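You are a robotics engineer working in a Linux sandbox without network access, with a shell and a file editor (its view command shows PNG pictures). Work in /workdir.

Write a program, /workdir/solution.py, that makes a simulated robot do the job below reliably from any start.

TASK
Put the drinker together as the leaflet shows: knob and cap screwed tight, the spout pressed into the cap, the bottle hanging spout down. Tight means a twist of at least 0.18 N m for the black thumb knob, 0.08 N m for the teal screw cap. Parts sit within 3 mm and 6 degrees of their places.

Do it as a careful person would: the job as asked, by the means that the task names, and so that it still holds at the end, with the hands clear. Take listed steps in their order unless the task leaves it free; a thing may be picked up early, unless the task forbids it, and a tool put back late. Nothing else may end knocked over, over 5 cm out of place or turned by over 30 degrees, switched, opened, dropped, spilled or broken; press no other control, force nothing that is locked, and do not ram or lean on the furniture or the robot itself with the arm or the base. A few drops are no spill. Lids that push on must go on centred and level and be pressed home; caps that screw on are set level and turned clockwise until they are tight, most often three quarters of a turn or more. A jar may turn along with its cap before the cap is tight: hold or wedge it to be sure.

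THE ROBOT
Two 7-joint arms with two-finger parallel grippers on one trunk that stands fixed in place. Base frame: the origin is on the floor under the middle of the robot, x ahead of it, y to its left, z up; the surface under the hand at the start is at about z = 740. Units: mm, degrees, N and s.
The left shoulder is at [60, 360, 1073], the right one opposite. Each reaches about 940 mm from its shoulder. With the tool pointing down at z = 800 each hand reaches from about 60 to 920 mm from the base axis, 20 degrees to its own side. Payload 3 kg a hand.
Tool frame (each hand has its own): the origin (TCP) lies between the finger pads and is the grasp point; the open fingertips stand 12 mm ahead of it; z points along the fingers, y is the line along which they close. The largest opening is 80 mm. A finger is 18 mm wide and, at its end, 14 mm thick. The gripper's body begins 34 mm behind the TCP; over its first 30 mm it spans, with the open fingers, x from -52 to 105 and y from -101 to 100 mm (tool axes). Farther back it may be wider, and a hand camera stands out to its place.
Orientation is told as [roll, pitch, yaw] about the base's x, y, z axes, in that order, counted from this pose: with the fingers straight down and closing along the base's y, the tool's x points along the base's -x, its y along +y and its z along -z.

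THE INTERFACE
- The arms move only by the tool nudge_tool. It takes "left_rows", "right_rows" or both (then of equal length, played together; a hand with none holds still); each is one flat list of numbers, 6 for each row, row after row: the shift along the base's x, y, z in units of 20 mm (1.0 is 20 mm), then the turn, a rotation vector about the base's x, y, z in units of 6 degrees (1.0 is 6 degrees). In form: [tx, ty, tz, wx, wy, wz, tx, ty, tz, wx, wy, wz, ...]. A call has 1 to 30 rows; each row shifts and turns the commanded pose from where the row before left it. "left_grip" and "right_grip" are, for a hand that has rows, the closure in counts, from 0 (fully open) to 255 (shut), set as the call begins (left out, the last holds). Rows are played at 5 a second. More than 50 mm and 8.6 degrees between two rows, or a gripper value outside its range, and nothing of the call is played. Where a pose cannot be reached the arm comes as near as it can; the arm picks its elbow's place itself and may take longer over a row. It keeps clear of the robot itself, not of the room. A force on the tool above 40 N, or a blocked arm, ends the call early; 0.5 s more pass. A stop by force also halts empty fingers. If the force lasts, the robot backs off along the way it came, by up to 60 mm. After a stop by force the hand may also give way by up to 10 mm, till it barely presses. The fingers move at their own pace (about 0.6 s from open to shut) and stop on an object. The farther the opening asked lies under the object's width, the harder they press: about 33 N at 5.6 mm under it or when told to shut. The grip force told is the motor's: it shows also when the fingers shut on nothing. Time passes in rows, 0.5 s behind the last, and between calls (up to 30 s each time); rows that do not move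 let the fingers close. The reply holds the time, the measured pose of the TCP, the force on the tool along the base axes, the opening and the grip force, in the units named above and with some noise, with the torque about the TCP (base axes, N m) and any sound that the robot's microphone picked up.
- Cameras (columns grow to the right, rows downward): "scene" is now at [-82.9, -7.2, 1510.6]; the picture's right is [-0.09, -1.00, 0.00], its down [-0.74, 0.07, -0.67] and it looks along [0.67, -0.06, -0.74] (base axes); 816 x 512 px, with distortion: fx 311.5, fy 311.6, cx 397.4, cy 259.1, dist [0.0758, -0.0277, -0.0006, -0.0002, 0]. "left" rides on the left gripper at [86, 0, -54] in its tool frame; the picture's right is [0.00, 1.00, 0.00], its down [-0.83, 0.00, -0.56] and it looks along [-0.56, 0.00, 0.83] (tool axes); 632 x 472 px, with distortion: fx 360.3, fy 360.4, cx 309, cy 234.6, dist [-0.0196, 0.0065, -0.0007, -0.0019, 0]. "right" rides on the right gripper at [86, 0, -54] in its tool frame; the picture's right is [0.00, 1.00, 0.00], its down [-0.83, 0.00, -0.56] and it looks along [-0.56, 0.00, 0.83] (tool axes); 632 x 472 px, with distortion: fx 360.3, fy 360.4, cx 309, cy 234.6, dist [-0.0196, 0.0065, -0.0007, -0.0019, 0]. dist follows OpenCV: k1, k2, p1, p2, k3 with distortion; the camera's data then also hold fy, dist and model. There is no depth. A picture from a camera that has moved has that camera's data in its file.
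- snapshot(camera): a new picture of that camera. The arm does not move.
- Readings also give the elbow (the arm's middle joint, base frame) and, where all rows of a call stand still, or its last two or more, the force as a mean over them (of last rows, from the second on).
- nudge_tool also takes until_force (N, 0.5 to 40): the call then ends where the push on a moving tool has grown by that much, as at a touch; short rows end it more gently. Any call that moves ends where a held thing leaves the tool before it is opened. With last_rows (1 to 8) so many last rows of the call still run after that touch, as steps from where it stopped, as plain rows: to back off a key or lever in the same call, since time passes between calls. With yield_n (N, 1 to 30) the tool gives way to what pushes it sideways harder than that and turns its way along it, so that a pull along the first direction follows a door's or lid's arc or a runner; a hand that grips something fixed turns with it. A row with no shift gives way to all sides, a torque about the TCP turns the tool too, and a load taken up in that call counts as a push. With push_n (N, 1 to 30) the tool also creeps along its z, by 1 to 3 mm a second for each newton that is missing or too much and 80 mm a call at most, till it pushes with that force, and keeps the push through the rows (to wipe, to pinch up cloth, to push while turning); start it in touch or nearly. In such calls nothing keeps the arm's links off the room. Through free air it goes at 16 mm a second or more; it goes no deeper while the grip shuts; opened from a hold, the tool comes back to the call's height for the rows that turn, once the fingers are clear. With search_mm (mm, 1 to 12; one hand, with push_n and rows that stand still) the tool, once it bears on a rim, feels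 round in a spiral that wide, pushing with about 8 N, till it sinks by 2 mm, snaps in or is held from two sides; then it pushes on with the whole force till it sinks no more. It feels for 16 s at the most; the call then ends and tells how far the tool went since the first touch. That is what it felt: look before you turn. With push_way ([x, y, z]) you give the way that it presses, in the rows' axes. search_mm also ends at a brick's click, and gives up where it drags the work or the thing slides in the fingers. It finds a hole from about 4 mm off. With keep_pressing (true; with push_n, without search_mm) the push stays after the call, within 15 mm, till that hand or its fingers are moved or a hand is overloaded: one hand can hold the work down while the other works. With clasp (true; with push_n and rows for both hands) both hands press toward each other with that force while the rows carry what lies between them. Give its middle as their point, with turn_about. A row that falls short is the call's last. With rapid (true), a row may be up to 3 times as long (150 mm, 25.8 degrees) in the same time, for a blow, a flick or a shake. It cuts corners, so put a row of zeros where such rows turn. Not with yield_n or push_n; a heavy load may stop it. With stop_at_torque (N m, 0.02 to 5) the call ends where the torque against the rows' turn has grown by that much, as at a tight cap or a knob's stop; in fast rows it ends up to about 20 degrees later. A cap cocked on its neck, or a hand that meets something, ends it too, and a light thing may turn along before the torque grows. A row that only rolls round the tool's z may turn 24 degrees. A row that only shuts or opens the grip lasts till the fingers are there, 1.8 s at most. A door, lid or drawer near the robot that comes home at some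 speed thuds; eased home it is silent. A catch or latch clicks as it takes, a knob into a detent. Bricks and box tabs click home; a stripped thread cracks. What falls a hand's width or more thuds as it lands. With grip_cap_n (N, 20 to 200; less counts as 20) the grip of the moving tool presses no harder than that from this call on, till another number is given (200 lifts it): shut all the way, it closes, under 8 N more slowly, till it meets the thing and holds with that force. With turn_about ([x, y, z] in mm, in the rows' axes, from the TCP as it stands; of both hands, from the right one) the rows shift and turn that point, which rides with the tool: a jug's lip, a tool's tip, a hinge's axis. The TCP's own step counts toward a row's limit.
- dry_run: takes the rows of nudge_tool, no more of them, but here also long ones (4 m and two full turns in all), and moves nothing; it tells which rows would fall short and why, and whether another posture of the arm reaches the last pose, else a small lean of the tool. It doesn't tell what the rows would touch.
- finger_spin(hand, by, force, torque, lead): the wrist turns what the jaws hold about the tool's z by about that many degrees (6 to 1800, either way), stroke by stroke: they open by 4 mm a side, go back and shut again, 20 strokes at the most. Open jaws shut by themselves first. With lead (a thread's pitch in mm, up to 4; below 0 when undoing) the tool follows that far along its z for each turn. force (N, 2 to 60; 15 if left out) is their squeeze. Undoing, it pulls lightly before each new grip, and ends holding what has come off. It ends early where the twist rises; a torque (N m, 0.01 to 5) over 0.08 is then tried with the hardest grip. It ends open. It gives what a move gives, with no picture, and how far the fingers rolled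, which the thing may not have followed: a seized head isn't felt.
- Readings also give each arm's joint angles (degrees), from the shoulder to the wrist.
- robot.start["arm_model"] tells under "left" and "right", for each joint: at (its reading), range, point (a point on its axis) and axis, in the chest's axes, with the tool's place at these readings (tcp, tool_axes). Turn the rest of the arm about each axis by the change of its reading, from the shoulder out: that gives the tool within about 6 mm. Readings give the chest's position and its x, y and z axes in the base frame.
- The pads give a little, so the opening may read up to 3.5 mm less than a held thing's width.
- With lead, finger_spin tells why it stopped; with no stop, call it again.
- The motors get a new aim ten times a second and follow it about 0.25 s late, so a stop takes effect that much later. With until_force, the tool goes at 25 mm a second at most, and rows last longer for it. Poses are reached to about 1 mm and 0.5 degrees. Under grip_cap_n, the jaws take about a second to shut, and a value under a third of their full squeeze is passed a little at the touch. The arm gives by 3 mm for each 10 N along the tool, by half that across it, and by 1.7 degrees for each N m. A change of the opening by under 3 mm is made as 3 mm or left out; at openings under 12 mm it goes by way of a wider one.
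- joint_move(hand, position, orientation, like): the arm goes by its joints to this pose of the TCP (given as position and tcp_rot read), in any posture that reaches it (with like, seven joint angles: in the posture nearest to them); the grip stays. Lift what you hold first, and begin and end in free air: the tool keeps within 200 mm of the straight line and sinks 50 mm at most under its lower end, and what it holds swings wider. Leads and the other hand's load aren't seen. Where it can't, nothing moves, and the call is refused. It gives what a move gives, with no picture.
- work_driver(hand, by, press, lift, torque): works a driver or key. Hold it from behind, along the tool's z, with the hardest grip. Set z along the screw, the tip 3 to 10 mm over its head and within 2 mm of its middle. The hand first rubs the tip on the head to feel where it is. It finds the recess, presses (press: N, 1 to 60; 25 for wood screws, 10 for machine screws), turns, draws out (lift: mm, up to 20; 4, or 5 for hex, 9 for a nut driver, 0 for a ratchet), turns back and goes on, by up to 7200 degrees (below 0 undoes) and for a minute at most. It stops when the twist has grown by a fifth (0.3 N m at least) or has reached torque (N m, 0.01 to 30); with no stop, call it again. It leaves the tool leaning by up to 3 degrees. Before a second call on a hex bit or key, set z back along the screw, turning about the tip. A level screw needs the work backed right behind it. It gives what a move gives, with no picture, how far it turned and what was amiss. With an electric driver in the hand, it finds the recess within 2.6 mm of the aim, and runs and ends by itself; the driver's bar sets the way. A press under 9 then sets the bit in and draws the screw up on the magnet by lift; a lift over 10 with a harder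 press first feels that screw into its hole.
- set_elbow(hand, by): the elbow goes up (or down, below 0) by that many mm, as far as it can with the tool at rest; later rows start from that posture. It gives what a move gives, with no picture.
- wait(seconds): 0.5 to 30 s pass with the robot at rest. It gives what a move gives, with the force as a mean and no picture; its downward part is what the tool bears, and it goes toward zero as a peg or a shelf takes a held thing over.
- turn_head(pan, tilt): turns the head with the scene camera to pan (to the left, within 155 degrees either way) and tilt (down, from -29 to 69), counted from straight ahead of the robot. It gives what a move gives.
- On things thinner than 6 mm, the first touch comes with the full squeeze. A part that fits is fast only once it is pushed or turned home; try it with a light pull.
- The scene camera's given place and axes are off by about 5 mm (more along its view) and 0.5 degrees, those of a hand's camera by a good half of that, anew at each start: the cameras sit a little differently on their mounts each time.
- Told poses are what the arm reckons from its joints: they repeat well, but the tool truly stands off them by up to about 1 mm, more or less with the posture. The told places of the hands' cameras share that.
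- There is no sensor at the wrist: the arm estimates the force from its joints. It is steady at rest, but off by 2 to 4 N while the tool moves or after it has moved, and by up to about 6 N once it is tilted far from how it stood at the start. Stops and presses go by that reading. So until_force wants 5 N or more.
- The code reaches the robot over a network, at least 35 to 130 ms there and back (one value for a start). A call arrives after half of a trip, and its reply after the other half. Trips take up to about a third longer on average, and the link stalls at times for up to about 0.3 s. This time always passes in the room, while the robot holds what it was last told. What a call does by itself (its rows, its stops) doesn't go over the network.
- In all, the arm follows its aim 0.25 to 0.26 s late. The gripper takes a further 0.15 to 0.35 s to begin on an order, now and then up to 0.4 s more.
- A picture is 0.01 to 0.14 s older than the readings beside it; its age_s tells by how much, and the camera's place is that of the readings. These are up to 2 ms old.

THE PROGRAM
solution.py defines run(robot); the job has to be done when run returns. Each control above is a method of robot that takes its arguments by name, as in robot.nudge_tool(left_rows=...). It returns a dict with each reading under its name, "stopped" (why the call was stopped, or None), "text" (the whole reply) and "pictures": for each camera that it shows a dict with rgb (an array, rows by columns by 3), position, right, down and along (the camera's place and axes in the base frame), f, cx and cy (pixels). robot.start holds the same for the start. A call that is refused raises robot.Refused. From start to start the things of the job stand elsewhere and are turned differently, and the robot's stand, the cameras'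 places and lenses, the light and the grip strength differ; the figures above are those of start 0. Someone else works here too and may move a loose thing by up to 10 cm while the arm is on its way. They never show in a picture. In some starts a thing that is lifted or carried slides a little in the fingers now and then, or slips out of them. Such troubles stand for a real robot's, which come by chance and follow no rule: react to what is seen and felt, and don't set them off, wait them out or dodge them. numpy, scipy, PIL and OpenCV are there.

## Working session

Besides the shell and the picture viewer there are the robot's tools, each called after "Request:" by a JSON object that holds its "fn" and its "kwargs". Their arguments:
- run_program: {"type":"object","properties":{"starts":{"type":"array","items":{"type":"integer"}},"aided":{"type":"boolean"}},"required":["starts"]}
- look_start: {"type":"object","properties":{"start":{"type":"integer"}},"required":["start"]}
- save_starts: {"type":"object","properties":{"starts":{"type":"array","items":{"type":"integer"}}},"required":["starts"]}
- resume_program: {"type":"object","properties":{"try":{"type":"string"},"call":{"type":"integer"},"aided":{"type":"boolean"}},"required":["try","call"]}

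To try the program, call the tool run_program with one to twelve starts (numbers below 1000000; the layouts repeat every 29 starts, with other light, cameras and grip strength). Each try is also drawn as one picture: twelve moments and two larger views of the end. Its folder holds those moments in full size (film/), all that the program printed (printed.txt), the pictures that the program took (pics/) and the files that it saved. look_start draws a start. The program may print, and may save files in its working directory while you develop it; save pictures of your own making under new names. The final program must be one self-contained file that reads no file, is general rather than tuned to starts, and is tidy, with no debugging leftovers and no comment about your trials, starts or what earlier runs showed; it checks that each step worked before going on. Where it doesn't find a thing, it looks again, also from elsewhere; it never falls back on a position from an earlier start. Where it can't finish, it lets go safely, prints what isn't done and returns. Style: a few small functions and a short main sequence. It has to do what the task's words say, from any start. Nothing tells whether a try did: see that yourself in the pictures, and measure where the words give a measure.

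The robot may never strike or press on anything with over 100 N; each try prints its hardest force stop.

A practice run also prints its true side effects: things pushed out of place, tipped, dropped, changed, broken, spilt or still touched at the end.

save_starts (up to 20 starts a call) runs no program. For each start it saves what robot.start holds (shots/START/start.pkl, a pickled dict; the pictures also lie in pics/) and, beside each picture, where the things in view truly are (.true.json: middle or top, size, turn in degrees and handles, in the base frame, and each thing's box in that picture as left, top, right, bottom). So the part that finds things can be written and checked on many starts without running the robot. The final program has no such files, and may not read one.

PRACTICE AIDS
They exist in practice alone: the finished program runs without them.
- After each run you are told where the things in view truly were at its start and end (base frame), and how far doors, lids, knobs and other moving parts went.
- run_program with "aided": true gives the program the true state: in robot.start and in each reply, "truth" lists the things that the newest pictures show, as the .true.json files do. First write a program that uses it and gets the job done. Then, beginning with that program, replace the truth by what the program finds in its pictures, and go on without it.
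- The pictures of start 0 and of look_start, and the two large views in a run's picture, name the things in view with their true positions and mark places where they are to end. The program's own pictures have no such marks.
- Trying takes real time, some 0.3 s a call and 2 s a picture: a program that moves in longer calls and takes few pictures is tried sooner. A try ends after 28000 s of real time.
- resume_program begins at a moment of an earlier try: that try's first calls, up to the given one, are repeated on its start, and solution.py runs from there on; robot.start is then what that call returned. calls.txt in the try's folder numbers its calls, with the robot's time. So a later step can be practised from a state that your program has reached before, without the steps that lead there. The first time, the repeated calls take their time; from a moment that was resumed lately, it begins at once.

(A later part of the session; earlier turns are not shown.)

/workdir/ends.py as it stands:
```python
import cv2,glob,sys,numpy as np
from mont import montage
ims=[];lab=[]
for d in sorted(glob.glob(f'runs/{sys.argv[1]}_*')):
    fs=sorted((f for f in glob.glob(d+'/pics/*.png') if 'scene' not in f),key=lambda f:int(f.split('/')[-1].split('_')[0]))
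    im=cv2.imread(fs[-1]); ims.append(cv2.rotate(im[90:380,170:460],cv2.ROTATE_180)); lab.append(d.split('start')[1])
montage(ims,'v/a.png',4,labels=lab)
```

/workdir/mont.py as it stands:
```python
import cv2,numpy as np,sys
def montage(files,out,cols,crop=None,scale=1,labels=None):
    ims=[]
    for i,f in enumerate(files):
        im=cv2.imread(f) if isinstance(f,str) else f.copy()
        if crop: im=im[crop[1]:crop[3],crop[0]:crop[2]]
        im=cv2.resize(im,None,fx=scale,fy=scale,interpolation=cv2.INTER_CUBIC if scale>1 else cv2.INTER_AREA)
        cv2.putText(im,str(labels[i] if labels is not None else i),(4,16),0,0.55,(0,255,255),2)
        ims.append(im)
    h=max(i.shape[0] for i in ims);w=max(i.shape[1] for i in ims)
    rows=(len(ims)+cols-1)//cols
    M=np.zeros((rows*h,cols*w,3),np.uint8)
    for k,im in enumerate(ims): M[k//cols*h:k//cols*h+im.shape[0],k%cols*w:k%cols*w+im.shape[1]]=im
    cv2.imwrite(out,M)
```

Request:
{"fn": "run_program", "kwargs": {"starts": [301,305,309,313,318,322,326,331,336,340,344,353]}}

```text
start 301: the program ran to its end; ended at 1264 s after 602 calls; force stops 0; side effects: none; picture: runs/032_start301/film.png
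truly, at the start (base frame, mm): steel drip dish middle [733.0, 5.0, 764.0], turned 96.0 degrees; square wooden sleeve middle [750.0, -143.0, 785.0], turned -148.0 degrees; ring bracket middle [629.0, 301.0, 766.0], turned -171.0 degrees; drinker bottle middle [677.0, 76.0, 807.0], turned -163.0 degrees; black thumb knob middle [754.0, 228.0, 765.0], turned 122.0 degrees; teal screw cap middle [686.0, -327.0, 769.0], turned -141.0 degrees; steel spout middle [517.0, -76.0, 765.0], turned -143.0 degrees; drinker stand middle [623.0, -40.0, 814.0], turned -90.0 degrees; drinker kit board middle [623.0, -40.0, 759.0], turned -90.0 degrees; drinker leaflet middle [912.0, -143.0, 873.0], turned -87.0 degrees
truly, at the end (base frame, mm): steel drip dish middle [605.0, -37.0, 778.0], turned -99.0 degrees; square wooden sleeve middle [660.0, -40.0, 799.0], turned 89.0 degrees; ring bracket middle [627.0, -39.0, 843.0], turned -91.0 degrees; drinker bottle middle [606.0, -39.0, 889.0], turned 125.0 degrees; black thumb knob middle [660.0, -39.0, 867.0], turned 83.0 degrees; steel spout middle [606.0, -39.0, 815.0], turned -180.0 degrees
Trouble: the sleeve has swung in the fingers
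Trouble: the right arm cannot follow its way
Trouble: the bracket slipped out of the fingers
Trouble: the spout is no longer where it was
Trouble: the spout slipped out of the fingers
The drinker is put together.

start 305: the program ran to its end; ended at 899 s after 399 calls; force stops 0; side effects: none; picture: runs/032_start305/film.png
truly, at the start (base frame, mm): steel drip dish middle [502.0, -82.0, 764.0], turned -36.0 degrees; square wooden sleeve middle [757.0, -50.0, 785.0], turned -125.0 degrees; ring bracket middle [596.0, 189.0, 766.0], turned 57.0 degrees; drinker bottle middle [571.0, -255.0, 807.0], turned 53.0 degrees; black thumb knob middle [719.0, 15.0, 765.0], turned -61.0 degrees; teal screw cap middle [572.0, -192.0, 769.0], turned -117.0 degrees; steel spout middle [739.0, 100.0, 765.0], turned -162.0 degrees; drinker stand middle [623.0, 60.0, 814.0], turned -90.0 degrees; drinker kit board middle [623.0, 60.0, 759.0], turned -90.0 degrees; drinker leaflet middle [940.0, 28.0, 873.0], turned -84.0 degrees
truly, at the end (base frame, mm): steel drip dish middle [607.0, 60.0, 778.0], turned 37.0 degrees; square wooden sleeve middle [661.0, 59.0, 799.0], turned 179.0 degrees; ring bracket middle [628.0, 60.0, 843.0], turned -91.0 degrees; drinker bottle middle [607.0, 61.0, 889.0], turned 99.0 degrees; black thumb knob middle [661.0, 59.0, 867.0], turned 65.0 degrees; teal screw cap middle [607.0, 61.0, 840.0], turned -63.0 degrees; steel spout middle [607.0, 61.0, 815.0], turned -83.0 degrees
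The drinker is put together.

start 309: the program ran to its end; ended at 1041 s after 468 calls; force stops 0; side effects: none; picture: runs/032_start309/film.png
truly, at the start (base frame, mm): steel drip dish middle [440.0, 107.0, 764.0], turned -64.0 degrees; square wooden sleeve middle [510.0, 223.0, 785.0], turned 91.0 degrees; ring bracket middle [394.0, -77.0, 754.0], turned 90.0 degrees; drinker bottle middle [499.0, -334.0, 807.0], turned -14.0 degrees; black thumb knob middle [557.0, 296.0, 765.0], turned -145.0 degrees; teal screw cap middle [646.0, 57.0, 769.0], turned -127.0 degrees; steel spout middle [583.0, -197.0, 765.0], turned 32.0 degrees; drinker stand middle [523.0, -40.0, 814.0], turned -90.0 degrees; drinker leaflet middle [818.0, -67.0, 873.0], turned -95.0 degrees; drinker kit board middle [523.0, -40.0, 759.0], turned -90.0 degrees
truly, at the end (base frame, mm): steel drip dish middle [508.0, -39.0, 778.0], turned -169.0 degrees; square wooden sleeve middle [561.0, -40.0, 799.0], turned 89.0 degrees; ring bracket middle [528.0, -40.0, 843.0], turned -91.0 degrees; drinker bottle middle [507.0, -39.0, 889.0], turned -79.0 degrees; black thumb knob middle [561.0, -40.0, 867.0], turned 113.0 degrees; steel spout middle [507.0, -39.0, 815.0], turned 161.0 degrees
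Trouble: the knob is no longer where it was
Trouble: the spout slipped out of the fingers
The drinker is put together.

start 313: the program ran to its end; ended at 960 s after 429 calls; force stops 0; side effects: none; picture: runs/032_start313/film.png
truly, at the start (base frame, mm): steel drip dish middle [397.0, 2.0, 764.0], turned 62.0 degrees; square wooden sleeve middle [666.0, 203.0, 785.0], turned 123.0 degrees; ring bracket middle [553.0, 359.0, 766.0], turned 75.0 degrees; drinker bottle middle [385.0, 90.0, 807.0], turned -47.0 degrees; black thumb knob middle [667.0, -121.0, 765.0], turned -111.0 degrees; teal screw cap middle [481.0, -180.0, 769.0], turned -134.0 degrees; steel spout middle [431.0, -258.0, 765.0], turned 119.0 degrees; drinker stand middle [523.0, 10.0, 814.0], turned -90.0 degrees; drinker kit board middle [523.0, 10.0, 759.0], turned -90.0 degrees; drinker leaflet middle [820.0, -14.0, 873.0], turned -83.0 degrees
truly, at the end (base frame, mm): steel drip dish middle [507.0, 10.0, 778.0], turned 137.0 degrees; ring bracket middle [528.0, 10.0, 843.0], turned -91.0 degrees; drinker bottle middle [508.0, 10.0, 889.0], turned 28.0 degrees; black thumb knob middle [561.0, 10.0, 867.0], turned -121.0 degrees; steel spout middle [508.0, 10.0, 815.0], turned 95.0 degrees
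The drinker is put together.

start 318: the program ran to its end; ended at 982 s after 431 calls; force stops 0; side effects: none; picture: runs/032_start318/film.png
truly, at the start (base frame, mm): steel drip dish middle [611.0, 73.0, 764.0], turned 146.0 degrees; square wooden sleeve middle [493.0, 10.0, 785.0], turned -45.0 degrees; ring bracket middle [451.0, 208.0, 773.0], turned 88.0 degrees; drinker bottle middle [653.0, -281.0, 807.0], turned -20.0 degrees; black thumb knob middle [667.0, -19.0, 765.0], turned -112.0 degrees; teal screw cap middle [599.0, -358.0, 769.0], turned 122.0 degrees; steel spout middle [405.0, -312.0, 765.0], turned 30.0 degrees; drinker stand middle [523.0, -90.0, 814.0], turned -90.0 degrees; drinker kit board middle [523.0, -90.0, 759.0], turned -90.0 degrees; drinker leaflet middle [817.0, -5.0, 873.0], turned -95.0 degrees
truly, at the end (base frame, mm): steel drip dish middle [507.0, -90.0, 778.0], turned 26.0 degrees; square wooden sleeve middle [561.0, -90.0, 799.0], turned -91.0 degrees; ring bracket middle [528.0, -90.0, 843.0], turned -91.0 degrees; drinker bottle middle [508.0, -90.0, 889.0], turned -43.0 degrees; black thumb knob middle [561.0, -90.0, 867.0], turned -122.0 degrees; steel spout middle [508.0, -90.0, 815.0], turned 78.0 degrees
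The drinker is put together.

start 322: the program ran to its end; ended at 850 s after 365 calls; force stops 0; side effects: none; picture: runs/032_start322/film.png
truly, at the start (base frame, mm): steel drip dish middle [539.0, 148.0, 764.0], turned -56.0 degrees; square wooden sleeve middle [716.0, 201.0, 785.0], turned 78.0 degrees; ring bracket middle [647.0, 248.0, 766.0], turned -171.0 degrees; drinker bottle middle [628.0, -274.0, 807.0], turned -95.0 degrees; black thumb knob middle [537.0, 214.0, 765.0], turned 21.0 degrees; teal screw cap middle [639.0, -88.0, 769.0], turned 65.0 degrees; steel spout middle [427.0, -85.0, 765.0], turned 138.0 degrees; drinker stand middle [573.0, 10.0, 814.0], turned -90.0 degrees; drinker kit board middle [573.0, 10.0, 759.0], turned -90.0 degrees; drinker leaflet middle [871.0, -5.0, 873.0], turned -83.0 degrees
truly, at the end (base frame, mm): steel drip dish middle [557.0, 11.0, 778.0], turned -176.0 degrees; square wooden sleeve middle [611.0, 10.0, 799.0], turned -1.0 degrees; ring bracket middle [578.0, 10.0, 843.0], turned -91.0 degrees; drinker bottle middle [558.0, 10.0, 889.0], turned 25.0 degrees; black thumb knob middle [611.0, 9.0, 867.0], turned -32.0 degrees; steel spout middle [558.0, 10.0, 815.0], turned 151.0 degrees
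The drinker is put together.

start 326: the program ran to its end; ended at 961 s after 424 calls; force stops 0; side effects: none; picture: runs/032_start326/film.png
truly, at the start (base frame, mm): steel drip dish middle [583.0, 239.0, 764.0], turned 153.0 degrees; square wooden sleeve middle [523.0, -150.0, 785.0], turned -149.0 degrees; ring bracket middle [424.0, 246.0, 766.0], turned -112.0 degrees; drinker bottle middle [378.0, 33.0, 807.0], turned -113.0 degrees; black thumb knob middle [516.0, 311.0, 765.0], turned -142.0 degrees; teal screw cap middle [521.0, 94.0, 769.0], turned -70.0 degrees; steel spout middle [589.0, -287.0, 765.0], turned 10.0 degrees; drinker leaflet middle [813.0, -2.0, 873.0], turned -89.0 degrees; drinker stand middle [523.0, 10.0, 814.0], turned -90.0 degrees; drinker kit board middle [523.0, 10.0, 759.0], turned -90.0 degrees
truly, at the end (base frame, mm): steel drip dish middle [508.0, 11.0, 778.0], turned 32.0 degrees; square wooden sleeve middle [561.0, 10.0, 799.0], turned 179.0 degrees; ring bracket middle [528.0, 10.0, 843.0], turned -91.0 degrees; drinker bottle middle [508.0, 10.0, 889.0], turned 74.0 degrees; black thumb knob middle [561.0, 10.0, 867.0], turned 152.0 degrees; steel spout middle [508.0, 10.0, 815.0], turned 161.0 degrees
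The drinker is put together.

start 331: the program ran to its end; ended at 887 s after 386 calls; force stops 0; side effects: none; picture: runs/032_start331/film.png
truly, at the start (base frame, mm): steel drip dish middle [549.0, 194.0, 764.0], turned 139.0 degrees; square wooden sleeve middle [530.0, 32.0, 785.0], turned 9.0 degrees; ring bracket middle [592.0, 318.0, 766.0], turned -104.0 degrees; drinker bottle middle [593.0, 119.0, 807.0], turned 105.0 degrees; black thumb knob middle [744.0, 278.0, 765.0], turned 126.0 degrees; teal screw cap middle [675.0, -255.0, 769.0], turned 58.0 degrees; steel spout middle [760.0, -105.0, 765.0], turned -18.0 degrees; drinker stand middle [623.0, 10.0, 814.0], turned -90.0 degrees; drinker kit board middle [623.0, 10.0, 759.0], turned -90.0 degrees; drinker leaflet middle [916.0, 108.0, 873.0], turned -87.0 degrees
truly, at the end (base frame, mm): steel drip dish middle [607.0, 10.0, 778.0], turned 34.0 degrees; square wooden sleeve middle [661.0, 10.0, 799.0], turned -1.0 degrees; ring bracket middle [629.0, 11.0, 843.0], turned -91.0 degrees; drinker bottle middle [608.0, 11.0, 889.0], turned -153.0 degrees; black thumb knob middle [661.0, 10.0, 867.0], turned 87.0 degrees; steel spout middle [608.0, 11.0, 815.0], turned 176.0 degrees
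Trouble: the bracket slipped out of the fingers
The drinker is put together.

start 336: the program ran to its end; ended at 995 s after 451 calls; force stops 0; side effects: none; picture: runs/032_start336/film.png
truly, at the start (base frame, mm): steel drip dish middle [794.0, -52.0, 764.0], turned -39.0 degrees; square wooden sleeve middle [610.0, 320.0, 785.0], turned 160.0 degrees; ring bracket middle [697.0, 360.0, 766.0], turned -151.0 degrees; drinker bottle middle [538.0, 90.0, 807.0], turned 147.0 degrees; black thumb knob middle [812.0, 31.0, 765.0], turned -99.0 degrees; teal screw cap middle [760.0, -284.0, 769.0], turned 143.0 degrees; steel spout middle [696.0, -167.0, 765.0], turned -47.0 degrees; drinker stand middle [673.0, 10.0, 814.0], turned -90.0 degrees; drinker kit board middle [673.0, 10.0, 759.0], turned -90.0 degrees; drinker leaflet middle [972.0, -44.0, 873.0], turned -93.0 degrees
truly, at the end (base frame, mm): steel drip dish middle [657.0, 11.0, 778.0], turned 96.0 degrees; square wooden sleeve middle [711.0, 10.0, 799.0], turned -91.0 degrees; ring bracket middle [678.0, 10.0, 843.0], turned -91.0 degrees; drinker bottle middle [658.0, 10.0, 889.0], turned 162.0 degrees; black thumb knob middle [711.0, 10.0, 867.0], turned -165.0 degrees; steel spout middle [658.0, 10.0, 815.0], turned 133.0 degrees
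Trouble: the spout slipped out of the fingers
The drinker is put together.

start 340: the program ran to its end; ended at 979 s after 430 calls; force stops 0; side effects: none; picture: runs/032_start340/film.png
truly, at the start (base frame, mm): steel drip dish middle [726.0, 96.0, 764.0], turned 94.0 degrees; square wooden sleeve middle [644.0, 191.0, 785.0], turned 71.0 degrees; ring bracket middle [562.0, 237.0, 773.0], turned -174.0 degrees; drinker bottle middle [702.0, -198.0, 807.0], turned -94.0 degrees; black thumb knob middle [817.0, 272.0, 748.0], turned 109.0 degrees; teal screw cap middle [508.0, -196.0, 769.0], turned 120.0 degrees; steel spout middle [621.0, -200.0, 765.0], turned 73.0 degrees; drinker stand middle [623.0, 10.0, 814.0], turned -90.0 degrees; drinker kit board middle [623.0, 10.0, 759.0], turned -90.0 degrees
truly, at the end (base frame, mm): steel drip dish middle [608.0, 10.0, 778.0], turned -59.0 degrees; square wooden sleeve middle [661.0, 9.0, 799.0], turned -1.0 degrees; ring bracket middle [628.0, 10.0, 843.0], turned -91.0 degrees; drinker bottle middle [608.0, 10.0, 889.0], turned 76.0 degrees; black thumb knob middle [661.0, 10.0, 867.0], turned 137.0 degrees; steel spout middle [608.0, 10.0, 815.0], turned 154.0 degrees
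Trouble: the dish is no longer where it was
The drinker is put together.

start 344: the program ran to its end; ended at 1046 s after 479 calls; force stops 0; side effects: none; picture: runs/032_start344/film.png
truly, at the start (base frame, mm): steel drip dish middle [588.0, 74.0, 764.0], turned -156.0 degrees; square wooden sleeve middle [464.0, 219.0, 785.0], turned -131.0 degrees; ring bracket middle [319.0, 174.0, 760.0], turned -59.0 degrees; drinker bottle middle [325.0, -13.0, 807.0], turned 147.0 degrees; black thumb knob middle [418.0, 295.0, 765.0], turned 83.0 degrees; teal screw cap middle [355.0, -146.0, 769.0], turned -134.0 degrees; steel spout middle [504.0, -112.0, 765.0], turned 67.0 degrees; drinker leaflet middle [762.0, 99.0, 873.0], turned -91.0 degrees; drinker stand middle [473.0, 10.0, 814.0], turned -90.0 degrees; drinker kit board middle [473.0, 10.0, 759.0], turned -90.0 degrees
truly, at the end (base frame, mm): steel drip dish middle [457.0, 11.0, 778.0], turned 84.0 degrees; square wooden sleeve middle [511.0, 9.0, 799.0], turned -91.0 degrees; ring bracket middle [478.0, 10.0, 843.0], turned -91.0 degrees; drinker bottle middle [458.0, 11.0, 889.0], turned -150.0 degrees; black thumb knob middle [511.0, 9.0, 867.0], turned 32.0 degrees
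Trouble: the spout is no longer where it was
The drinker is put together.

start 353: the program ran to its end; ended at 922 s after 399 calls; force stops 0; side effects: none; picture: runs/032_start353/film.png
truly, at the start (base frame, mm): steel drip dish middle [793.0, -63.0, 764.0], turned -93.0 degrees; square wooden sleeve middle [619.0, 160.0, 785.0], turned -8.0 degrees; ring bracket middle [741.0, 226.0, 766.0], turned -15.0 degrees; drinker bottle middle [666.0, -107.0, 807.0], turned 140.0 degrees; black thumb knob middle [576.0, -29.0, 765.0], turned -98.0 degrees; teal screw cap middle [703.0, 137.0, 769.0], turned -33.0 degrees; steel spout middle [565.0, -105.0, 765.0], turned 19.0 degrees; drinker stand middle [673.0, 10.0, 814.0], turned -90.0 degrees; drinker kit board middle [673.0, 10.0, 759.0], turned -90.0 degrees
truly, at the end (base frame, mm): steel drip dish middle [658.0, 10.0, 778.0], turned 55.0 degrees; square wooden sleeve middle [711.0, 9.0, 799.0], turned 88.0 degrees; ring bracket middle [678.0, 12.0, 843.0], turned -94.0 degrees; drinker bottle middle [657.0, 13.0, 889.0], turned 153.0 degrees; black thumb knob middle [711.0, 10.0, 867.0], turned 168.0 degrees; steel spout middle [657.0, 13.0, 815.0], turned 151.0 degrees
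The drinker is put together.
```

```bash
cd /workdir && python3 ends.py 032 && ls runs/032_start353 runs/032_start353/film && cat runs/032_start353/printed.txt && tail -40 runs/032_start353/calls.txt | cut -c1-220
```

```text
runs/032_start353:
calls.txt
film
film.png
pics
printed.txt
solution.py

runs/032_start353/film:
00_0s.png
01_42s.png
02_79s.png
03_103s.png
04_130s.png
05_165s.png
06_232s.png
07_293s.png
08_366s.png
09_545s.png
10_721s.png
11_922s.png
The drinker is put together.
360 859.7 s joint_move
361 860.6 s joint_move
362 861.7 s wait
363 861.8 s snapshot
364 863.6 s joint_move
365 865.5 s nudge_tool
366 868.9 s nudge_tool
367 870.7 s nudge_tool
368 872.8 s nudge_tool
369 874.2 s nudge_tool
370 877.8 s joint_move
371 880.1 s joint_move
372 881.7 s joint_move
373 883.4 s joint_move
374 884.2 s joint_move
375 885.3 s wait
376 885.3 s snapshot
377 887.6 s joint_move
378 888.7 s wait
379 888.8 s snapshot
380 891.0 s joint_move
381 892.1 s wait
382 892.2 s snapshot
383 894.8 s joint_move
384 895.9 s wait
385 896.0 s snapshot
386 898.0 s joint_move
387 901.7 s nudge_tool
388 902.8 s nudge_tool
389 904.0 s nudge_tool
390 905.6 s nudge_tool
391 908.2 s joint_move
392 909.3 s wait
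393 909.4 s snapshot
394 914.6 s joint_move
395 915.7 s wait
396 915.8 s snapshot
397 917.5 s nudge_tool
398 918.7 s nudge_tool
399 921.8 s joint_move
```

View /workdir/v/a.png

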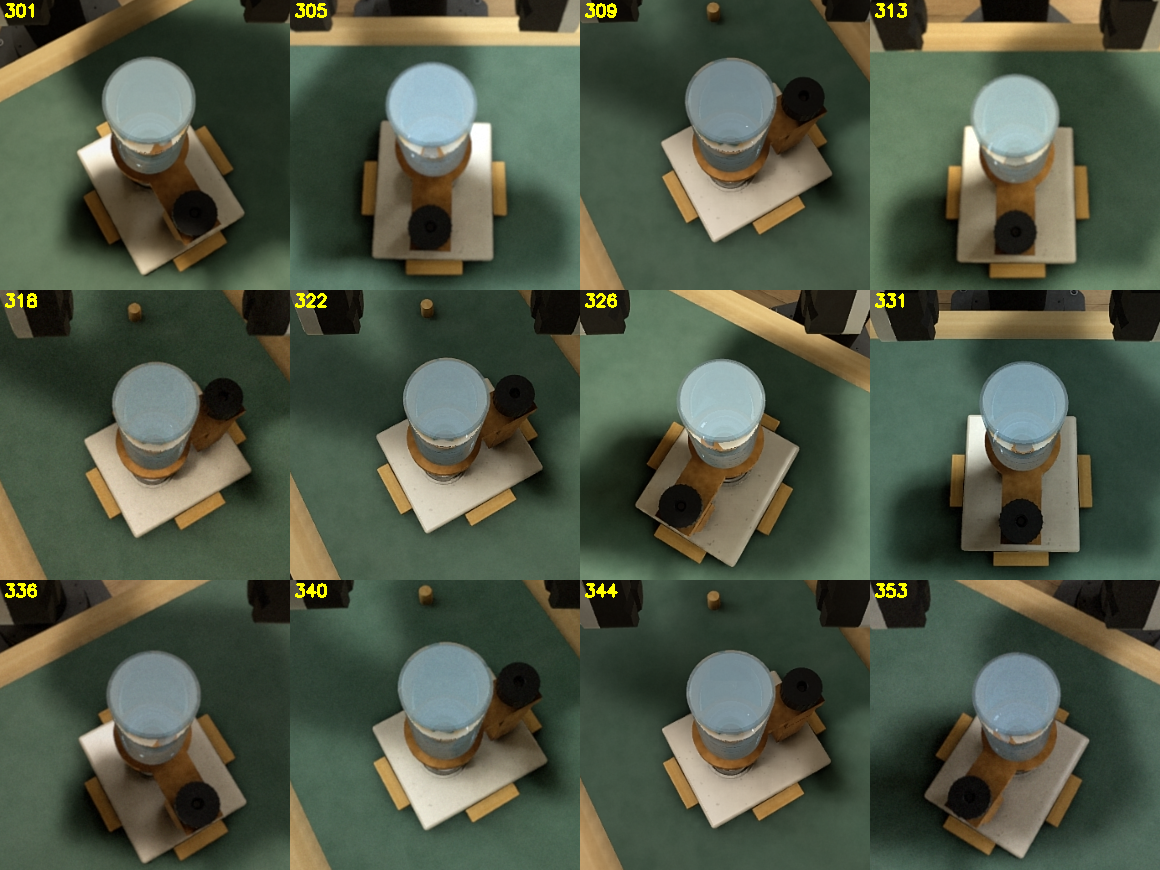

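View /workdir/runs/032_start353/film.png

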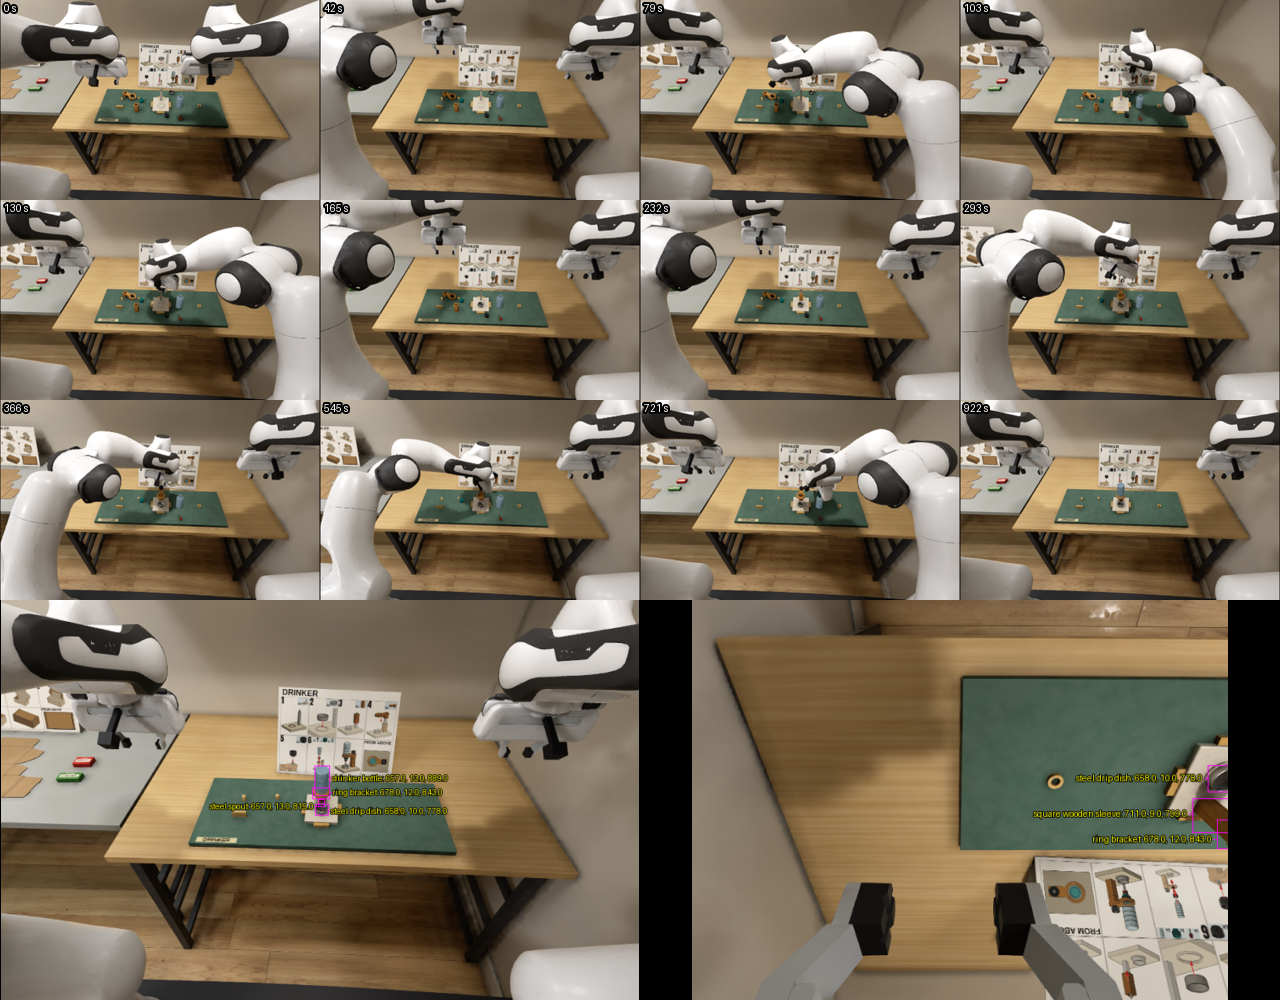

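```bash
cd /workdir && ls; ls p; wc -l p/*.py; sed -n 1,400p runs/032_start353/calls.txt | awk '{print $1,$2,$4}' | sed -n 100,270p | paste -sd' ' | fold -w 200; ls runs/032_start353/pics | grep png | paste -sd' ' | fold -w 200
```

```text
__pycache__
b.sh
base.py
bench
cap.py
data.py
dev.py
devlib.py
devtail.py
ed.py
ends.py
exp_common.py
exp_run.py
f.sh
fb.py
fbench
final_v1.py
final_v2.py
label.py
lib.py
lst.py
m0.txt
m1.txt
mock.py
mont.py
p
pics
r26.sh
replay.py
runs
shots
show.py
shw.py
solution.py
src
start0
t1.py
t10.py
t11.py
t12.py
t13.py
t14.py
t15.py
t16.py
t17.py
t18.py
t19.py
t2.py
t20.py
t21.py
t22.py
t23.py
t24.py
t25.py
t26.py
t27.py
t28.py
t29.py
t3.py
t30.py
t31.py
t32.py
t4.py
t40.py
t41.py
t42.py
t43.py
t44.py
t45.py
t46.py
t47.py
t48.py
t5.py
t50.py
t51.py
t52.py
t53.py
t54.py
t55.py
t56.py
t57.py
t58.py
t59.py
t6.py
t7.py
t8.py
t9.py
tb.sh
tr.sh
v
1_geo.py
2_kit.py
3_chain.py
4_see.py
5_robot.py
6_job.py
  204 p/1_geo.py
  109 p/2_kit.py
   53 p/3_chain.py
  382 p/4_see.py
  354 p/5_robot.py
  455 p/6_job.py
 1557 total
100 194.6 nudge_tool 101 195.7 nudge_tool 102 196.8 wait 103 196.9 snapshot 104 199.2 nudge_tool 105 201.9 joint_move 106 202.7 joint_move 107 203.8 wait 108 203.9 snapshot 109 205.6 joint_move 110 21
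2.4 nudge_tool 111 214.0 nudge_tool 112 215.2 nudge_tool 113 216.6 nudge_tool 114 218.7 joint_move 115 219.8 wait 116 219.9 snapshot 117 225.1 joint_move 118 226.2 wait 119 226.2 snapshot 120 231.8 jo
int_move 121 232.9 wait 122 233.0 snapshot 123 235.6 joint_move 124 236.7 wait 125 236.7 snapshot 126 240.1 joint_move 127 241.9 joint_move 128 243.0 wait 129 243.1 snapshot 130 246.8 joint_move 131 2
47.9 wait 132 247.9 snapshot 133 258.1 nudge_tool 134 263.5 joint_move 135 264.5 joint_move 136 265.6 wait 137 265.7 snapshot 138 266.7 joint_move 139 268.5 nudge_tool 140 269.5 nudge_tool 141 270.7 n
udge_tool 142 271.7 wait 143 271.8 snapshot 144 274.6 nudge_tool 145 276.8 joint_move 146 277.6 joint_move 147 278.7 wait 148 278.8 snapshot 149 280.3 joint_move 150 281.4 wait 151 281.5 snapshot 152 
283.4 joint_move 153 288.4 nudge_tool 154 289.6 nudge_tool 155 290.7 nudge_tool 156 291.9 nudge_tool 157 293.4 joint_move 158 294.5 wait 159 294.6 snapshot 160 299.1 joint_move 161 300.2 wait 162 300.
3 snapshot 163 306.0 joint_move 164 307.1 wait 165 307.1 snapshot 166 309.7 joint_move 167 310.8 wait 168 310.9 snapshot 169 314.1 joint_move 170 316.1 joint_move 171 317.2 wait 172 317.3 snapshot 173
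 320.9 joint_move 174 322.1 wait 175 322.2 snapshot 176 325.1 nudge_tool 177 328.5 joint_move 178 330.8 joint_move 179 331.8 joint_move 180 333.0 wait 181 333.1 snapshot 182 334.2 joint_move 183 335.9
 nudge_tool 184 337.3 nudge_tool 185 338.5 nudge_tool 186 339.6 wait 187 339.7 snapshot 188 342.2 nudge_tool 189 344.2 joint_move 190 345.3 wait 191 345.4 snapshot 192 347.2 joint_move 193 349.4 nudge
_tool 194 350.6 nudge_tool 195 351.8 nudge_tool 196 353.4 joint_move 197 354.4 wait 198 354.5 snapshot 199 358.2 joint_move 200 359.3 wait 201 359.4 snapshot 202 361.1 nudge_tool 203 365.1 joint_move 
204 366.2 wait 205 366.3 snapshot 206 367.3 joint_move 207 369.1 nudge_tool 208 370.3 nudge_tool 209 413.3 finger_spin 210 466.3 finger_spin 211 517.5 finger_spin 212 530.7 finger_spin 213 544.9 finge
r_spin 214 546.1 nudge_tool 215 551.7 joint_move 216 552.8 wait 217 552.9 snapshot 218 556.7 joint_move 219 557.9 wait 220 558.0 snapshot 221 562.8 joint_move 222 563.9 wait 223 564.0 snapshot 224 566
.5 joint_move 225 567.6 wait 226 567.6 snapshot 227 571.0 joint_move 228 572.7 joint_move 229 573.8 wait 230 573.9 snapshot 231 577.7 joint_move 232 578.8 wait 233 578.9 snapshot 234 584.8 joint_move 
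235 587.1 joint_move 236 588.2 wait 237 588.2 snapshot 238 590.8 joint_move 239 591.8 wait 240 591.9 snapshot 241 595.3 joint_move 242 597.1 joint_move 243 598.1 wait 244 598.2 snapshot 245 602.1 join
t_move 246 603.2 wait 247 603.3 snapshot 248 608.9 nudge_tool 249 613.5 joint_move 250 614.5 joint_move 251 615.6 wait 252 615.7 snapshot 253 616.8 joint_move 254 618.5 nudge_tool 255 619.7 nudge_tool
 256 620.9 nudge_tool 257 622.0 wait 258 622.0 snapshot 259 625.1 nudge_tool 260 626.8 joint_move 261 627.7 joint_move 262 634.4 nudge_tool 263 635.3 nudge_tool 264 636.5 nudge_tool 265 638.1 nudge_to
ol 266 640.1 joint_move 267 641.2 wait 268 641.3 snapshot 269 643.8 joint_move 270 644.9 wait
000_left.png 000_right.png 000_scene.png 003_scene.png 008_left.png 011_left.png 016_right.png 019_right.png 024_left.png 028_left.png 032_left.png 037_right.png 041_right.png 045_right.png 050_left.p
ng 054_right.png 059_right.png 063_right.png 070_right.png 077_right.png 083_right.png 093_right.png 096_right.png 101_left.png 104_right.png 109_left.png 112_left.png 118_left.png 125_left.png 130_le
ft.png 140_left.png 143_left.png 147_left.png 150_right.png 154_left.png 158_left.png 164_left.png 170_left.png 176_left.png 179_left.png 188_left.png 191_left.png 194_left.png 198_right.png 202_right
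.png 205_right.png 212_left.png 218_left.png 222_left.png 230_left.png 233_left.png 238_left.png 254_left.png 257_left.png 260_left.png 263_right.png 268_right.png 271_right.png 275_left.png 278_right
.png 282_left.png 285_left.png 291_left.png 297_left.png 308_left.png 311_right.png 315_left.png 318_left.png 324_right.png 331_right.png 336_right.png 339_right.png 350_right.png 357_right.png 362_le
ft.png 374_right.png 377_right.png 380_right.png 383_right.png 388_right.png 394_right.png 403_left.png 407_right.png 420_left.png 423_left.png 427_left.png 430_left.png 438_left.png 441_left.png
```

```bash
cd /workdir && cat p/6*.py
```

```text
# ---------------------------------------------------------------- taking and setting down

PLAY, HOVER, ATTEMPTS = 10, 30, 10
FIRM, STANDING, HELD = [2, 2, 1, 0.01, 0.01, 0.7], [2, 2, 0.3, 0.3, 0.3, 3], [2, 2, 2, 1, 1, 1]
Plan = namedtuple("Plan", "cost arm grasp pose")
NO_PLAN = Plan(np.inf, None, None, None)


def axial(name, way=-1):
    """The grasps of a part with the tool along its axis, from its top or (1) from its foot; the best one first."""
    return sorted((grasp for grasp in PARTS[name].grasps if way * grasp.pose[2, 2] > 0.99), key=lambda g: g.cost)


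def holds(name, poses, grasp):
    """The tool poses that hold a part so at these poses, without those that come from the side or from below."""
    tools = (np.reshape(poses, (-1, 1, 4, 4)) @ PARTS[name].twins @ grasp.pose).reshape(-1, 4, 4)
    return tools[tools[:, 2, 2] < -0.3]


def plan(cell, name, goals, grasps=None, arms=None):
    """The best arm and grasp to take a part and, if there are goals, to set it at one of them."""
    grasps, best = grasps or PARTS[name].grasps, NO_PLAN
    costs = [grasp.cost for grasp in grasps] + cell.whim(len(grasps))
    for n in np.argsort(costs):
        grasp, opening = grasps[n], grasps[n].width + PLAY
        takes = holds(name, cell.places[name], grasp)
        puts = None if goals is None else holds(name, goals, grasp)
        if (not len(takes) or goals is not None and not len(puts)
                or fingers(grasp.width + 3).gap(grasp.pose[None], SHAPES[name], SAME)[0] < 0.5):
            continue
        for arm in arms or [arm for arm in cell.arms if not arm.load]:
            cost, pose = arm.choose(takes, opening, arm.obstacles(), costs[n] + cell.whim(len(takes)), best.cost)
            if pose is not None and goals is not None:
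                cost = arm.choose(puts, opening, arm.obstacles([name]), cost, best.cost).cost
            if cost < best.cost:
                best = Plan(cost, arm, grasp, pose)
    return best


def inspect(arm, view):
    """Measures how the load sits in the fingers."""
    score, pose = in_hand(SHAPES[arm.load], arm.pose, arm.grasp.pose, arm.cell.screened([view], arm.load))
    if score < 0.5 * FOUND:
        raise Trouble(f"the {arm.load} is not held as it should be")
    swing, arm.grasp = norm(rotvec(inv(pose) @ arm.load_pose)), arm.grasp._replace(pose=inv(pose) @ arm.pose)
    if swing > 15:
        raise Trouble(f"the {arm.load} has swung in the fingers")


def clasp(arm, name, grasp, pose):
    """Shuts the fingers on a part that has this pose."""
    arm.grip(0)
    if not grasp.width - 4 < arm.read("opening") < grasp.width + 2:
        raise Trouble(f"the fingers did not close on the {name} as they should")
    x, _, z = (inv(pose @ grasp.pose) @ arm.pose)[:3, 3]
    arm.load, arm.grasp = name, grasp._replace(pose=grasp.pose @ shift(x, 0, z))


def close_in(arm, name, grasp, tool, spread):
    """From a pose drawn back from the tool pose: looks again, goes in and grips."""
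    score, pose = judge(SHAPES[name], [tool @ inv(grasp.pose)], arm.cell.screened([arm.look()], name), spread)
    if score < 0.75 * FOUND:
        raise Trouble(f"the {name} is no longer where it was")
    arm.jump(backed(pose @ grasp.pose, 22))
    if arm.line(pose @ grasp.pose, step=4, until_force=8):
        raise Trouble(f"the fingers met something on their way to the {name}")
    clasp(arm, name, grasp, pose)


def take(cell, name, way):
    """Picks a part up as planned; returns the arm that holds it."""
    _, arm, grasp, tool = way
    arm.grip(grasp.width + PLAY)
    arm.travel(backed(tool, HOVER))
    close_in(arm, name, grasp, tool, STANDING)
    del cell.places[name]
    arm.line(backed(arm.aim, HOVER), step=10)
    inspect(arm, arm.look())
    return arm


def setting(arm, name, goals, grasp):
    """The best tool pose to set a part at one of the goals with this grasp, or None."""
    tools = holds(name, goals, grasp)
    for lift in shift(z=2), SAME:
        tool = arm.choose(lift @ tools, grasp.width + PLAY, arm.obstacles(), arm.cell.whim(len(tools))).pose
        if tool is not None:
            return inv(lift) @ tool
    return None


def bring(arm, goals, lift):
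    """Carries the load to a place above one of the goals; returns that goal."""
    tool = setting(arm, arm.load, goals, arm.grasp)
    if tool is None:
        raise Trouble(f"there is no room to set the {arm.load} down")
    arm.travel(backed(tool, lift))
    return tool @ inv(arm.grasp.pose)


def align(arm, goal, base, place, offset, spread):
    """Brings the load to an offset from its goal on the base, by pictures of both; returns the goal as seen."""
    seat = inv(place) @ goal
    for _ in range(3):
        view = arm.look()
        inspect(arm, view)
        score, seen = judge(SHAPES[base], [place], arm.cell.screened([view], base), spread)
        if score < 0.5 * FOUND:
            raise Trouble(f"the {base} is no longer where it was")
        miss = inv(arm.load_pose) @ shift(*offset) @ seen @ seat
        arm.jump(shift(*offset) @ seen @ seat @ arm.grasp.pose)
        if norm(miss[:3, 3]) < 6 and norm(rotvec(miss)) < 3:
            break
    return seen @ seat


def advance(arm, goal, way=-UP):
    """Moves the load along a way until it touches at its goal; on a rim, it feels for the hole."""
    for _ in range(3):
        arm.line(shift(*((goal - arm.load_pose)[:3, 3] @ way + 2) * way) @ arm.aim, step=2.5, until_force=6)
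        miss = (goal - arm.load_pose)[:3, 3]
        if norm(np.cross(miss, way)) > 5:
            break
        if miss @ way < 3.5:
            return
        arm.play(STILL, push_n=10, push_way=way.tolist(), search_mm=4)
        arm.aim = arm.pose
    raise Trouble(f"the {arm.load} does not go into its place")


def let_go(arm):
    arm.cell.places[arm.load], arm.load = arm.load_pose, None
    arm.grip(arm.grasp.width + PLAY)
    arm.line(backed(arm.aim, HOVER), step=10)


def free_places(cell, name, anyhow=False):
    """Poses in which a part can rest, in its usual way or anyhow, at a roomy place that both arms reach."""
    spots = np.stack(np.meshgrid(range(-110, 91, 20), np.r_[-300:-150:20, 160:301:20], 10), -1).reshape(-1, 3)
    spots = carry(cell.stand, spots)
    room = np.min([shape.distance(carry(inv(pose), spots)) for shape, pose in cell.obstacles(["floor", name])], 0)
    tools = twists(np.c_[spots, 0 * spots]) @ DOWN
    ease = sum(np.minimum(arm.chain.solve(tools)[1], 10) * arm.may_go(tools) for arm in cell.arms)
    merits = np.minimum(room, 75) + 2 * ease - 0.12 * norm(spots[:, :2] - [520, 0])
    x, y, _ = spots[np.argmax(merits + cell.whim(len(spots)))]
    shape, _, lies, _ = PARTS[name]
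    return np.array([settle(shape, shift(*[x, y, 0] - shape.middle(lie)) @ lie, cell.stand)
                     for lie in lies if anyhow or np.allclose(lie[2], lies[0][2])])


def hold_out(arm):
    """Holds the load out level toward the other arm, above a free part of the board."""
    x, y, z = arm.cell.stand[:3, 3]
    spot = shift(min(x - 30, 580), y - np.copysign(150, y) + 60 * arm.sign, z + 265)
    poses = spot @ turn(x=90 * arm.sign) @ ROUND
    tool = arm.choose(poses, 80, arm.obstacles(), 8 * np.abs(poses[:, 2, 1]) + arm.cell.whim(len(poses))).pose
    if tool is None:
        raise Trouble(f"the {arm.load} cannot be held out")
    arm.travel(tool)
    inspect(arm, arm.look())


def meet(giver, grasps):
    """The other hand takes hold of the giver's load too."""
    hold_out(giver)
    name, taker, best = giver.load, giver.other, NO_PLAN
    for grasp in sorted(grasps, key=lambda grasp: grasp.cost):
        tools = giver.load_pose @ PARTS[name].twins @ grasp.pose
        costs = grasp.cost + 10 * np.abs(tools[:, :3, 1] @ giver.pose[:3, 1]) + 50 * (tools[:, 2, 2] < -0.3)
        cost, tool = taker.choose(tools, grasp.width + PLAY, taker.obstacles(together=True), costs, best.cost)
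        if cost < best.cost:
            best = Plan(cost, taker, grasp, tool)
    if best.pose is None or taker.load:
        raise Trouble(f"the other hand cannot take the {name}")
    taker.grip(best.grasp.width + 2 * PLAY)
    taker.travel(backed(best.pose, 130), together=True)
    taker.jump(backed(best.pose, 50))
    close_in(taker, name, best.grasp, best.pose, HELD)
    return taker


def withdraw(arm):
    """Opens a hand whose load the other one holds, and draws it back."""
    arm.load = None
    arm.grip(arm.grasp.width + 2 * PLAY)
    arm.line(backed(arm.aim, 110))
    return arm.other


def set_down(arm, anyhow=False):
    """Sets the load at a roomy place: the usual way up, else anyhow if that will do, else through the other hand."""
    cell, name = arm.cell, arm.load
    for goals in free_places(cell, name), free_places(cell, name, anyhow):
        if setting(arm, name, goals, arm.grasp) is not None:
            break
    else:
        goals = free_places(cell, name)
        meet(arm, [grasp for grasp in PARTS[name].grasps
                   if (goals[0] @ grasp.pose)[2, 2] < -0.8 and setting(arm.other, name, goals, grasp) is not None])
        arm = withdraw(arm)
    tool = shift(z=-4) @ bring(arm, goals, 100) @ arm.grasp.pose
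    for _ in range(3):
        if not arm.line(tool, step=3, until_force=6) or arm.pose[2, 3] < tool[2, 3] + 8:
            break
    let_go(arm)


def rearrange(cell, name):
    way = plan(cell, name, free_places(cell, name))
    way = way if way.arm else plan(cell, name, None)
    if not way.arm:
        raise Trouble(f"there is no way to take the {name}")
    set_down(take(cell, name, way))


def fetch(cell, name, goal, grasps=None, arms=None):
    """Takes a part so that it can be set at the goal; returns the arm that holds it."""
    for _ in range(3):
        locate(cell, name)
        way = plan(cell, name, goal, grasps, arms)
        if way.arm:
            return take(cell, name, way)
        rearrange(cell, name)
    raise Trouble(f"the {name} cannot be taken the right way")


def spin(arm, by, torque, lead):
    """Turns what is between the fingers clockwise and ends open; returns whether the twist rose to the torque."""
    arm.load = None
    stopped = arm.order("finger_spin", hand=arm.side, by=by, torque=torque, lead=lead)
    arm.aim = arm.pose
    return "twist" in (stopped or "")


# ---------------------------------------------------------------- the job

def check_seat(arm, name, goal, base="stand"):
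    """Looks from two sides whether a part that was let go sits at its goal on the base."""
    cell, shape, seat = arm.cell, SHAPES[name], inv(arm.cell.places[base]) @ goal
    views = close_views(cell, name, arm)
    score, pose = judge(shape, [goal, cell.places[name]], views, [1, 1, 2, 3, 3, 3])
    if score < FOUND:
        raise Trouble(f"the {name} is not in its place")
    cell.places[name] = pose
    goal = refine(SHAPES[base], cell.places[base], cell.screened(views, base), FIRM).pose @ seat
    if norm((shape.middle(pose) - shape.middle(goal)) / [2.6, 2.6, 4.2]) > 1 or angle(pose[:3, 2], goal[:3, 2]) > 4:
        raise Trouble(f"the {name} does not sit well")
    cell.places[name] = goal


def mount(cell, name, seat, lifts, base="stand", grasps=None):
    """Lowers a part onto its seat on the base, lining it up at each of the heights above that."""
    goal = cell.places[base] @ seat
    arm = cell.holder(name) or fetch(cell, name, goal, grasps)
    goal = bring(arm, goal, lifts[0] + 2)
    for lift in lifts:
        seen = align(arm, goal, base, cell.places[base], lift * UP, FIRM)
    advance(arm, seen)
    let_go(arm)
    check_seat(arm, name, goal, base)


def fit_part(name, seat, lifts, base, cell):
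    mount(cell, name, seat, lifts, base)
    cell.loose.remove(name)


def screw_knob(cell):
    seat = shift(POST_X, 0, BRACKET_TOP)
    if cell.attempt:
        locate(cell, "knob")
    if "knob" not in cell.places or norm((cell.places["knob"] - cell.stand @ seat)[:3, 3]) > 8:
        mount(cell, "knob", shift(POST_X, 0, THREAD_START), [15], grasps=axial("knob"))
    _, arm, grasp, tool = plan(cell, "knob", None, axial("knob")[:1])
    if not arm:
        raise Trouble("the knob is out of reach")
    arm.grip(grasp.width + PLAY)
    arm.travel(backed(tool, HOVER))
    close_in(arm, "knob", grasp, tool, STANDING)
    tight = any(spin(arm, 720, 0.24, STUD_PITCH) for _ in range(6))
    spin(arm, 30, 0.3, STUD_PITCH)
    arm.line(backed(arm.aim, HOVER), step=10)
    check_seat(arm, "knob", cell.stand @ seat)
    if not tight:
        raise Trouble("the knob does not come tight")
    cell.loose.remove("knob")


def join(arm, whole, *parts):
    """From now on the parts count as a whole, which the arm holds."""
    for name in parts:
        arm.cell.loose.remove(name)
        arm.cell.places.pop(name, None)
    arm.cell.loose.append(whole)
    arm.load = whole


def spout_arm(cell):
    """The arm on the spout's side."""
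    if "spout" not in cell.places:
        locate(cell, "spout")
    return max(cell.arms, key=lambda arm: arm.sign * cell.places["spout"][1, 3])


def stand_bottle(cell, arm):
    """Sees to it that the bottle stands upright, well on the board, with room for the arm's hand to turn above it."""
    grasp = axial("capped bottle")[0]
    for _ in range(3):
        locate(cell, "bottle")
        tools = cell.places["bottle"] @ ROUND @ grasp.pose
        inside = np.abs(inv(cell.stand) @ cell.places["bottle"])[:2, 3] < BOARD_SIZE / 2 - 30
        if inside.all() and tools[0, 2, 2] < -0.99 and arm.choose(tools, 45, arm.obstacles()).cost < 12:
            if min(shape.gap(tools, *obstacle).min() for shape in (HAND, fingers(45))
                   for obstacle in arm.obstacles(["bottle"])) > 6:
                return
        rearrange(cell, "bottle")
    raise Trouble("the bottle cannot be stood clear")


def square_up(arm, pose):
    """Sets the open hand on an upright pose's axis, turning it as little as can be."""
    tools = pose @ yaws(1)
    arm.jump(tools[np.argmax(tools[:, :3, 0] @ arm.pose[:3, 0])])


def start_cap(cell):
    """Screws the cap onto the standing bottle until that turns along, and lifts the bottle by it."""
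    arm, grasp = spout_arm(cell), axial("capped bottle")[0]
    stand_bottle(cell, arm)
    fetch(cell, "cap", cell.places["bottle"] @ shift(z=CAP_ON_NECK), axial("cap"), [arm])
    goal = bring(arm, cell.places["bottle"] @ shift(z=CAP_ON_NECK), 25)
    goal = align(arm, goal, "bottle", cell.places["bottle"], 18 * UP, STANDING)
    advance(arm, goal)
    bottle, cell.places["cap"], arm.load = goal @ shift(z=-CAP_ON_NECK), goal, None
    arm.grip(grasp.width + PLAY)
    square_up(arm, bottle @ grasp.pose)
    spin(arm, 450, 0.1, NECK_PITCH)
    square_up(arm, bottle @ grasp.pose)
    clasp(arm, "cap", axial("cap")[0], arm.aim @ inv(axial("cap")[0].pose))
    del cell.places["cap"]
    arm.line(backed(arm.aim, HOVER), step=10)
    views = cell.screened([arm.look()], "bottle")
    stayed, came = (judge(SHAPES["bottle"], [pose], views, STANDING) for pose in (bottle, shift(z=HOVER) @ bottle))
    if stayed.score > max(came.score, FOUND):
        raise Trouble("the cap has not caught the thread")
    join(arm, "capped bottle", "bottle", "cap")
    arm.grasp = grasp
    inspect(arm, views[0])


def hold_both_ends(cell, name):
    """One hand holds the bottle by its cap and the other by its foot; returns the first."""
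    arm = cell.holder(name) or fetch(cell, name, None, axial(name)[:1], [spout_arm(cell)])
    if arm.by_foot:
        return meet(arm, axial(name)[:1])
    return meet(arm, axial(name, 1)[:1]).other


def screw_cap(cell):
    if "cap" in cell.loose:
        start_cap(cell)
    arm = hold_both_ends(cell, "capped bottle")
    tight = any(spin(arm, 720, 0.18, NECK_PITCH) for _ in range(3))
    holder = withdraw(arm)
    if not tight:
        raise Trouble("the cap does not come tight")
    join(holder, "shut bottle", "capped bottle")


def push_in(arm, bottle):
    """Presses the spout into the cap till it snaps; if that is not heard, a light pull has to show it fast."""
    out, arm.cell.sounds = bottle[:3, 2], ""
    tools = bottle @ shift(z=SPOUT_PRESSED) @ ROUND @ arm.grasp.pose
    costs = 20 * tools[:, 2, 2] + arm.cell.whim(len(tools))
    tool = arm.choose(shift(*20 * out) @ tools, 20, arm.obstacles(together=True), costs).pose
    if tool is None:
        raise Trouble("the spout cannot be brought to the cap")
    arm.travel(shift(*50 * out) @ tool, together=True)
    try:
        arm.jump(tool)
        goal = align(arm, shift(*-20 * out) @ tool @ inv(arm.grasp.pose), "shut bottle", bottle, 14 * out, HELD)
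        advance(arm, goal, -out)
        arm.line(shift(*-30 * out) @ arm.aim, step=2, until_force=22)
        arm.line(goal @ arm.grasp.pose, step=3)
        if "snap" not in arm.cell.sounds and not arm.line(shift(*20 * out) @ arm.aim, step=2, until_force=5):
            raise Trouble("the spout does not snap in")
    except Trouble:
        arm.line(shift(*70 * out) @ arm.aim, step=10)
        raise


def press_spout(cell):
    """One hand holds the bottle by its foot while the other, holding the spout by its tube, presses it in."""
    holder = cell.holder("shut bottle") or withdraw(hold_both_ends(cell, "shut bottle"))
    arm = fetch(cell, "spout", None, [grasp for grasp in PARTS["spout"].grasps if grasp.pose[2, 0] < -0.99][:1])
    hold_out(holder)
    push_in(arm, holder.load_pose)
    join(holder, "whole bottle", "shut bottle", "spout")
    withdraw(arm)


STEPS = {
    "find the kit": get_bearings,
    "set the dish into its ring": partial(fit_part, "dish", shift(RING_X, 0, BASE_TOP), [19], "stand"),
    "slide the sleeve over the post": partial(fit_part, "sleeve", shift(POST_X, 0, BASE_TOP), [108], "stand"),
    "set the bracket on the post": partial(fit_part, "bracket", shift(POST_X, 0, SLEEVE_TOP), [52], "stand"),
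    "screw the knob tight": screw_knob,
    "screw the cap tight": screw_cap,
    "press the spout into the cap": press_spout,
    "hang the bottle": partial(fit_part, "whole bottle", shift(RING_X - POST_X, 0, BRACKET_TOP - SLEEVE_TOP + SHOULDER)
                               @ DOWN, [75, 33], "bracket"),
}


def free_hands(cell, keep_bottle=True):
    """Opens and draws back the empty hands, and sets down what the others hold."""
    for arm in cell.arms:
        arm.aim = arm.pose
        if not arm.load:
            arm.grip(arm.read("opening") + PLAY)
            if norm((arm.pose - arm.other.pose)[:3, 3]) < 180 and arm.other.load:
                arm.line(backed(arm.aim, 110))
    for arm in sorted(cell.arms, key=lambda arm: arm.by_foot):
        if arm.load and not (keep_bottle and arm.by_foot):
            set_down(arm, anyhow=True)


def persist(cell, step):
    """Tries a step until it works; returns whether it did."""
    for cell.attempt in range(ATTEMPTS):
        try:
            if cell.attempt:
                free_hands(cell)
            step(cell)
            return True
        except Trouble as trouble:
            print(f"Trouble: {trouble}")
    return False


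def retire(cell):
    free_hands(cell, keep_bottle=False)
    for arm in cell.arms:
        arm.park()


def run(robot):
    cell, todo = Cell(robot), list(STEPS)
    while todo and persist(cell, STEPS[todo[0]]):
        todo.pop(0)
    if not persist(cell, retire):
        todo.append("clear the hands")
    print("Not done: " + ", ".join(todo) if todo else "The drinker is put together.")
```

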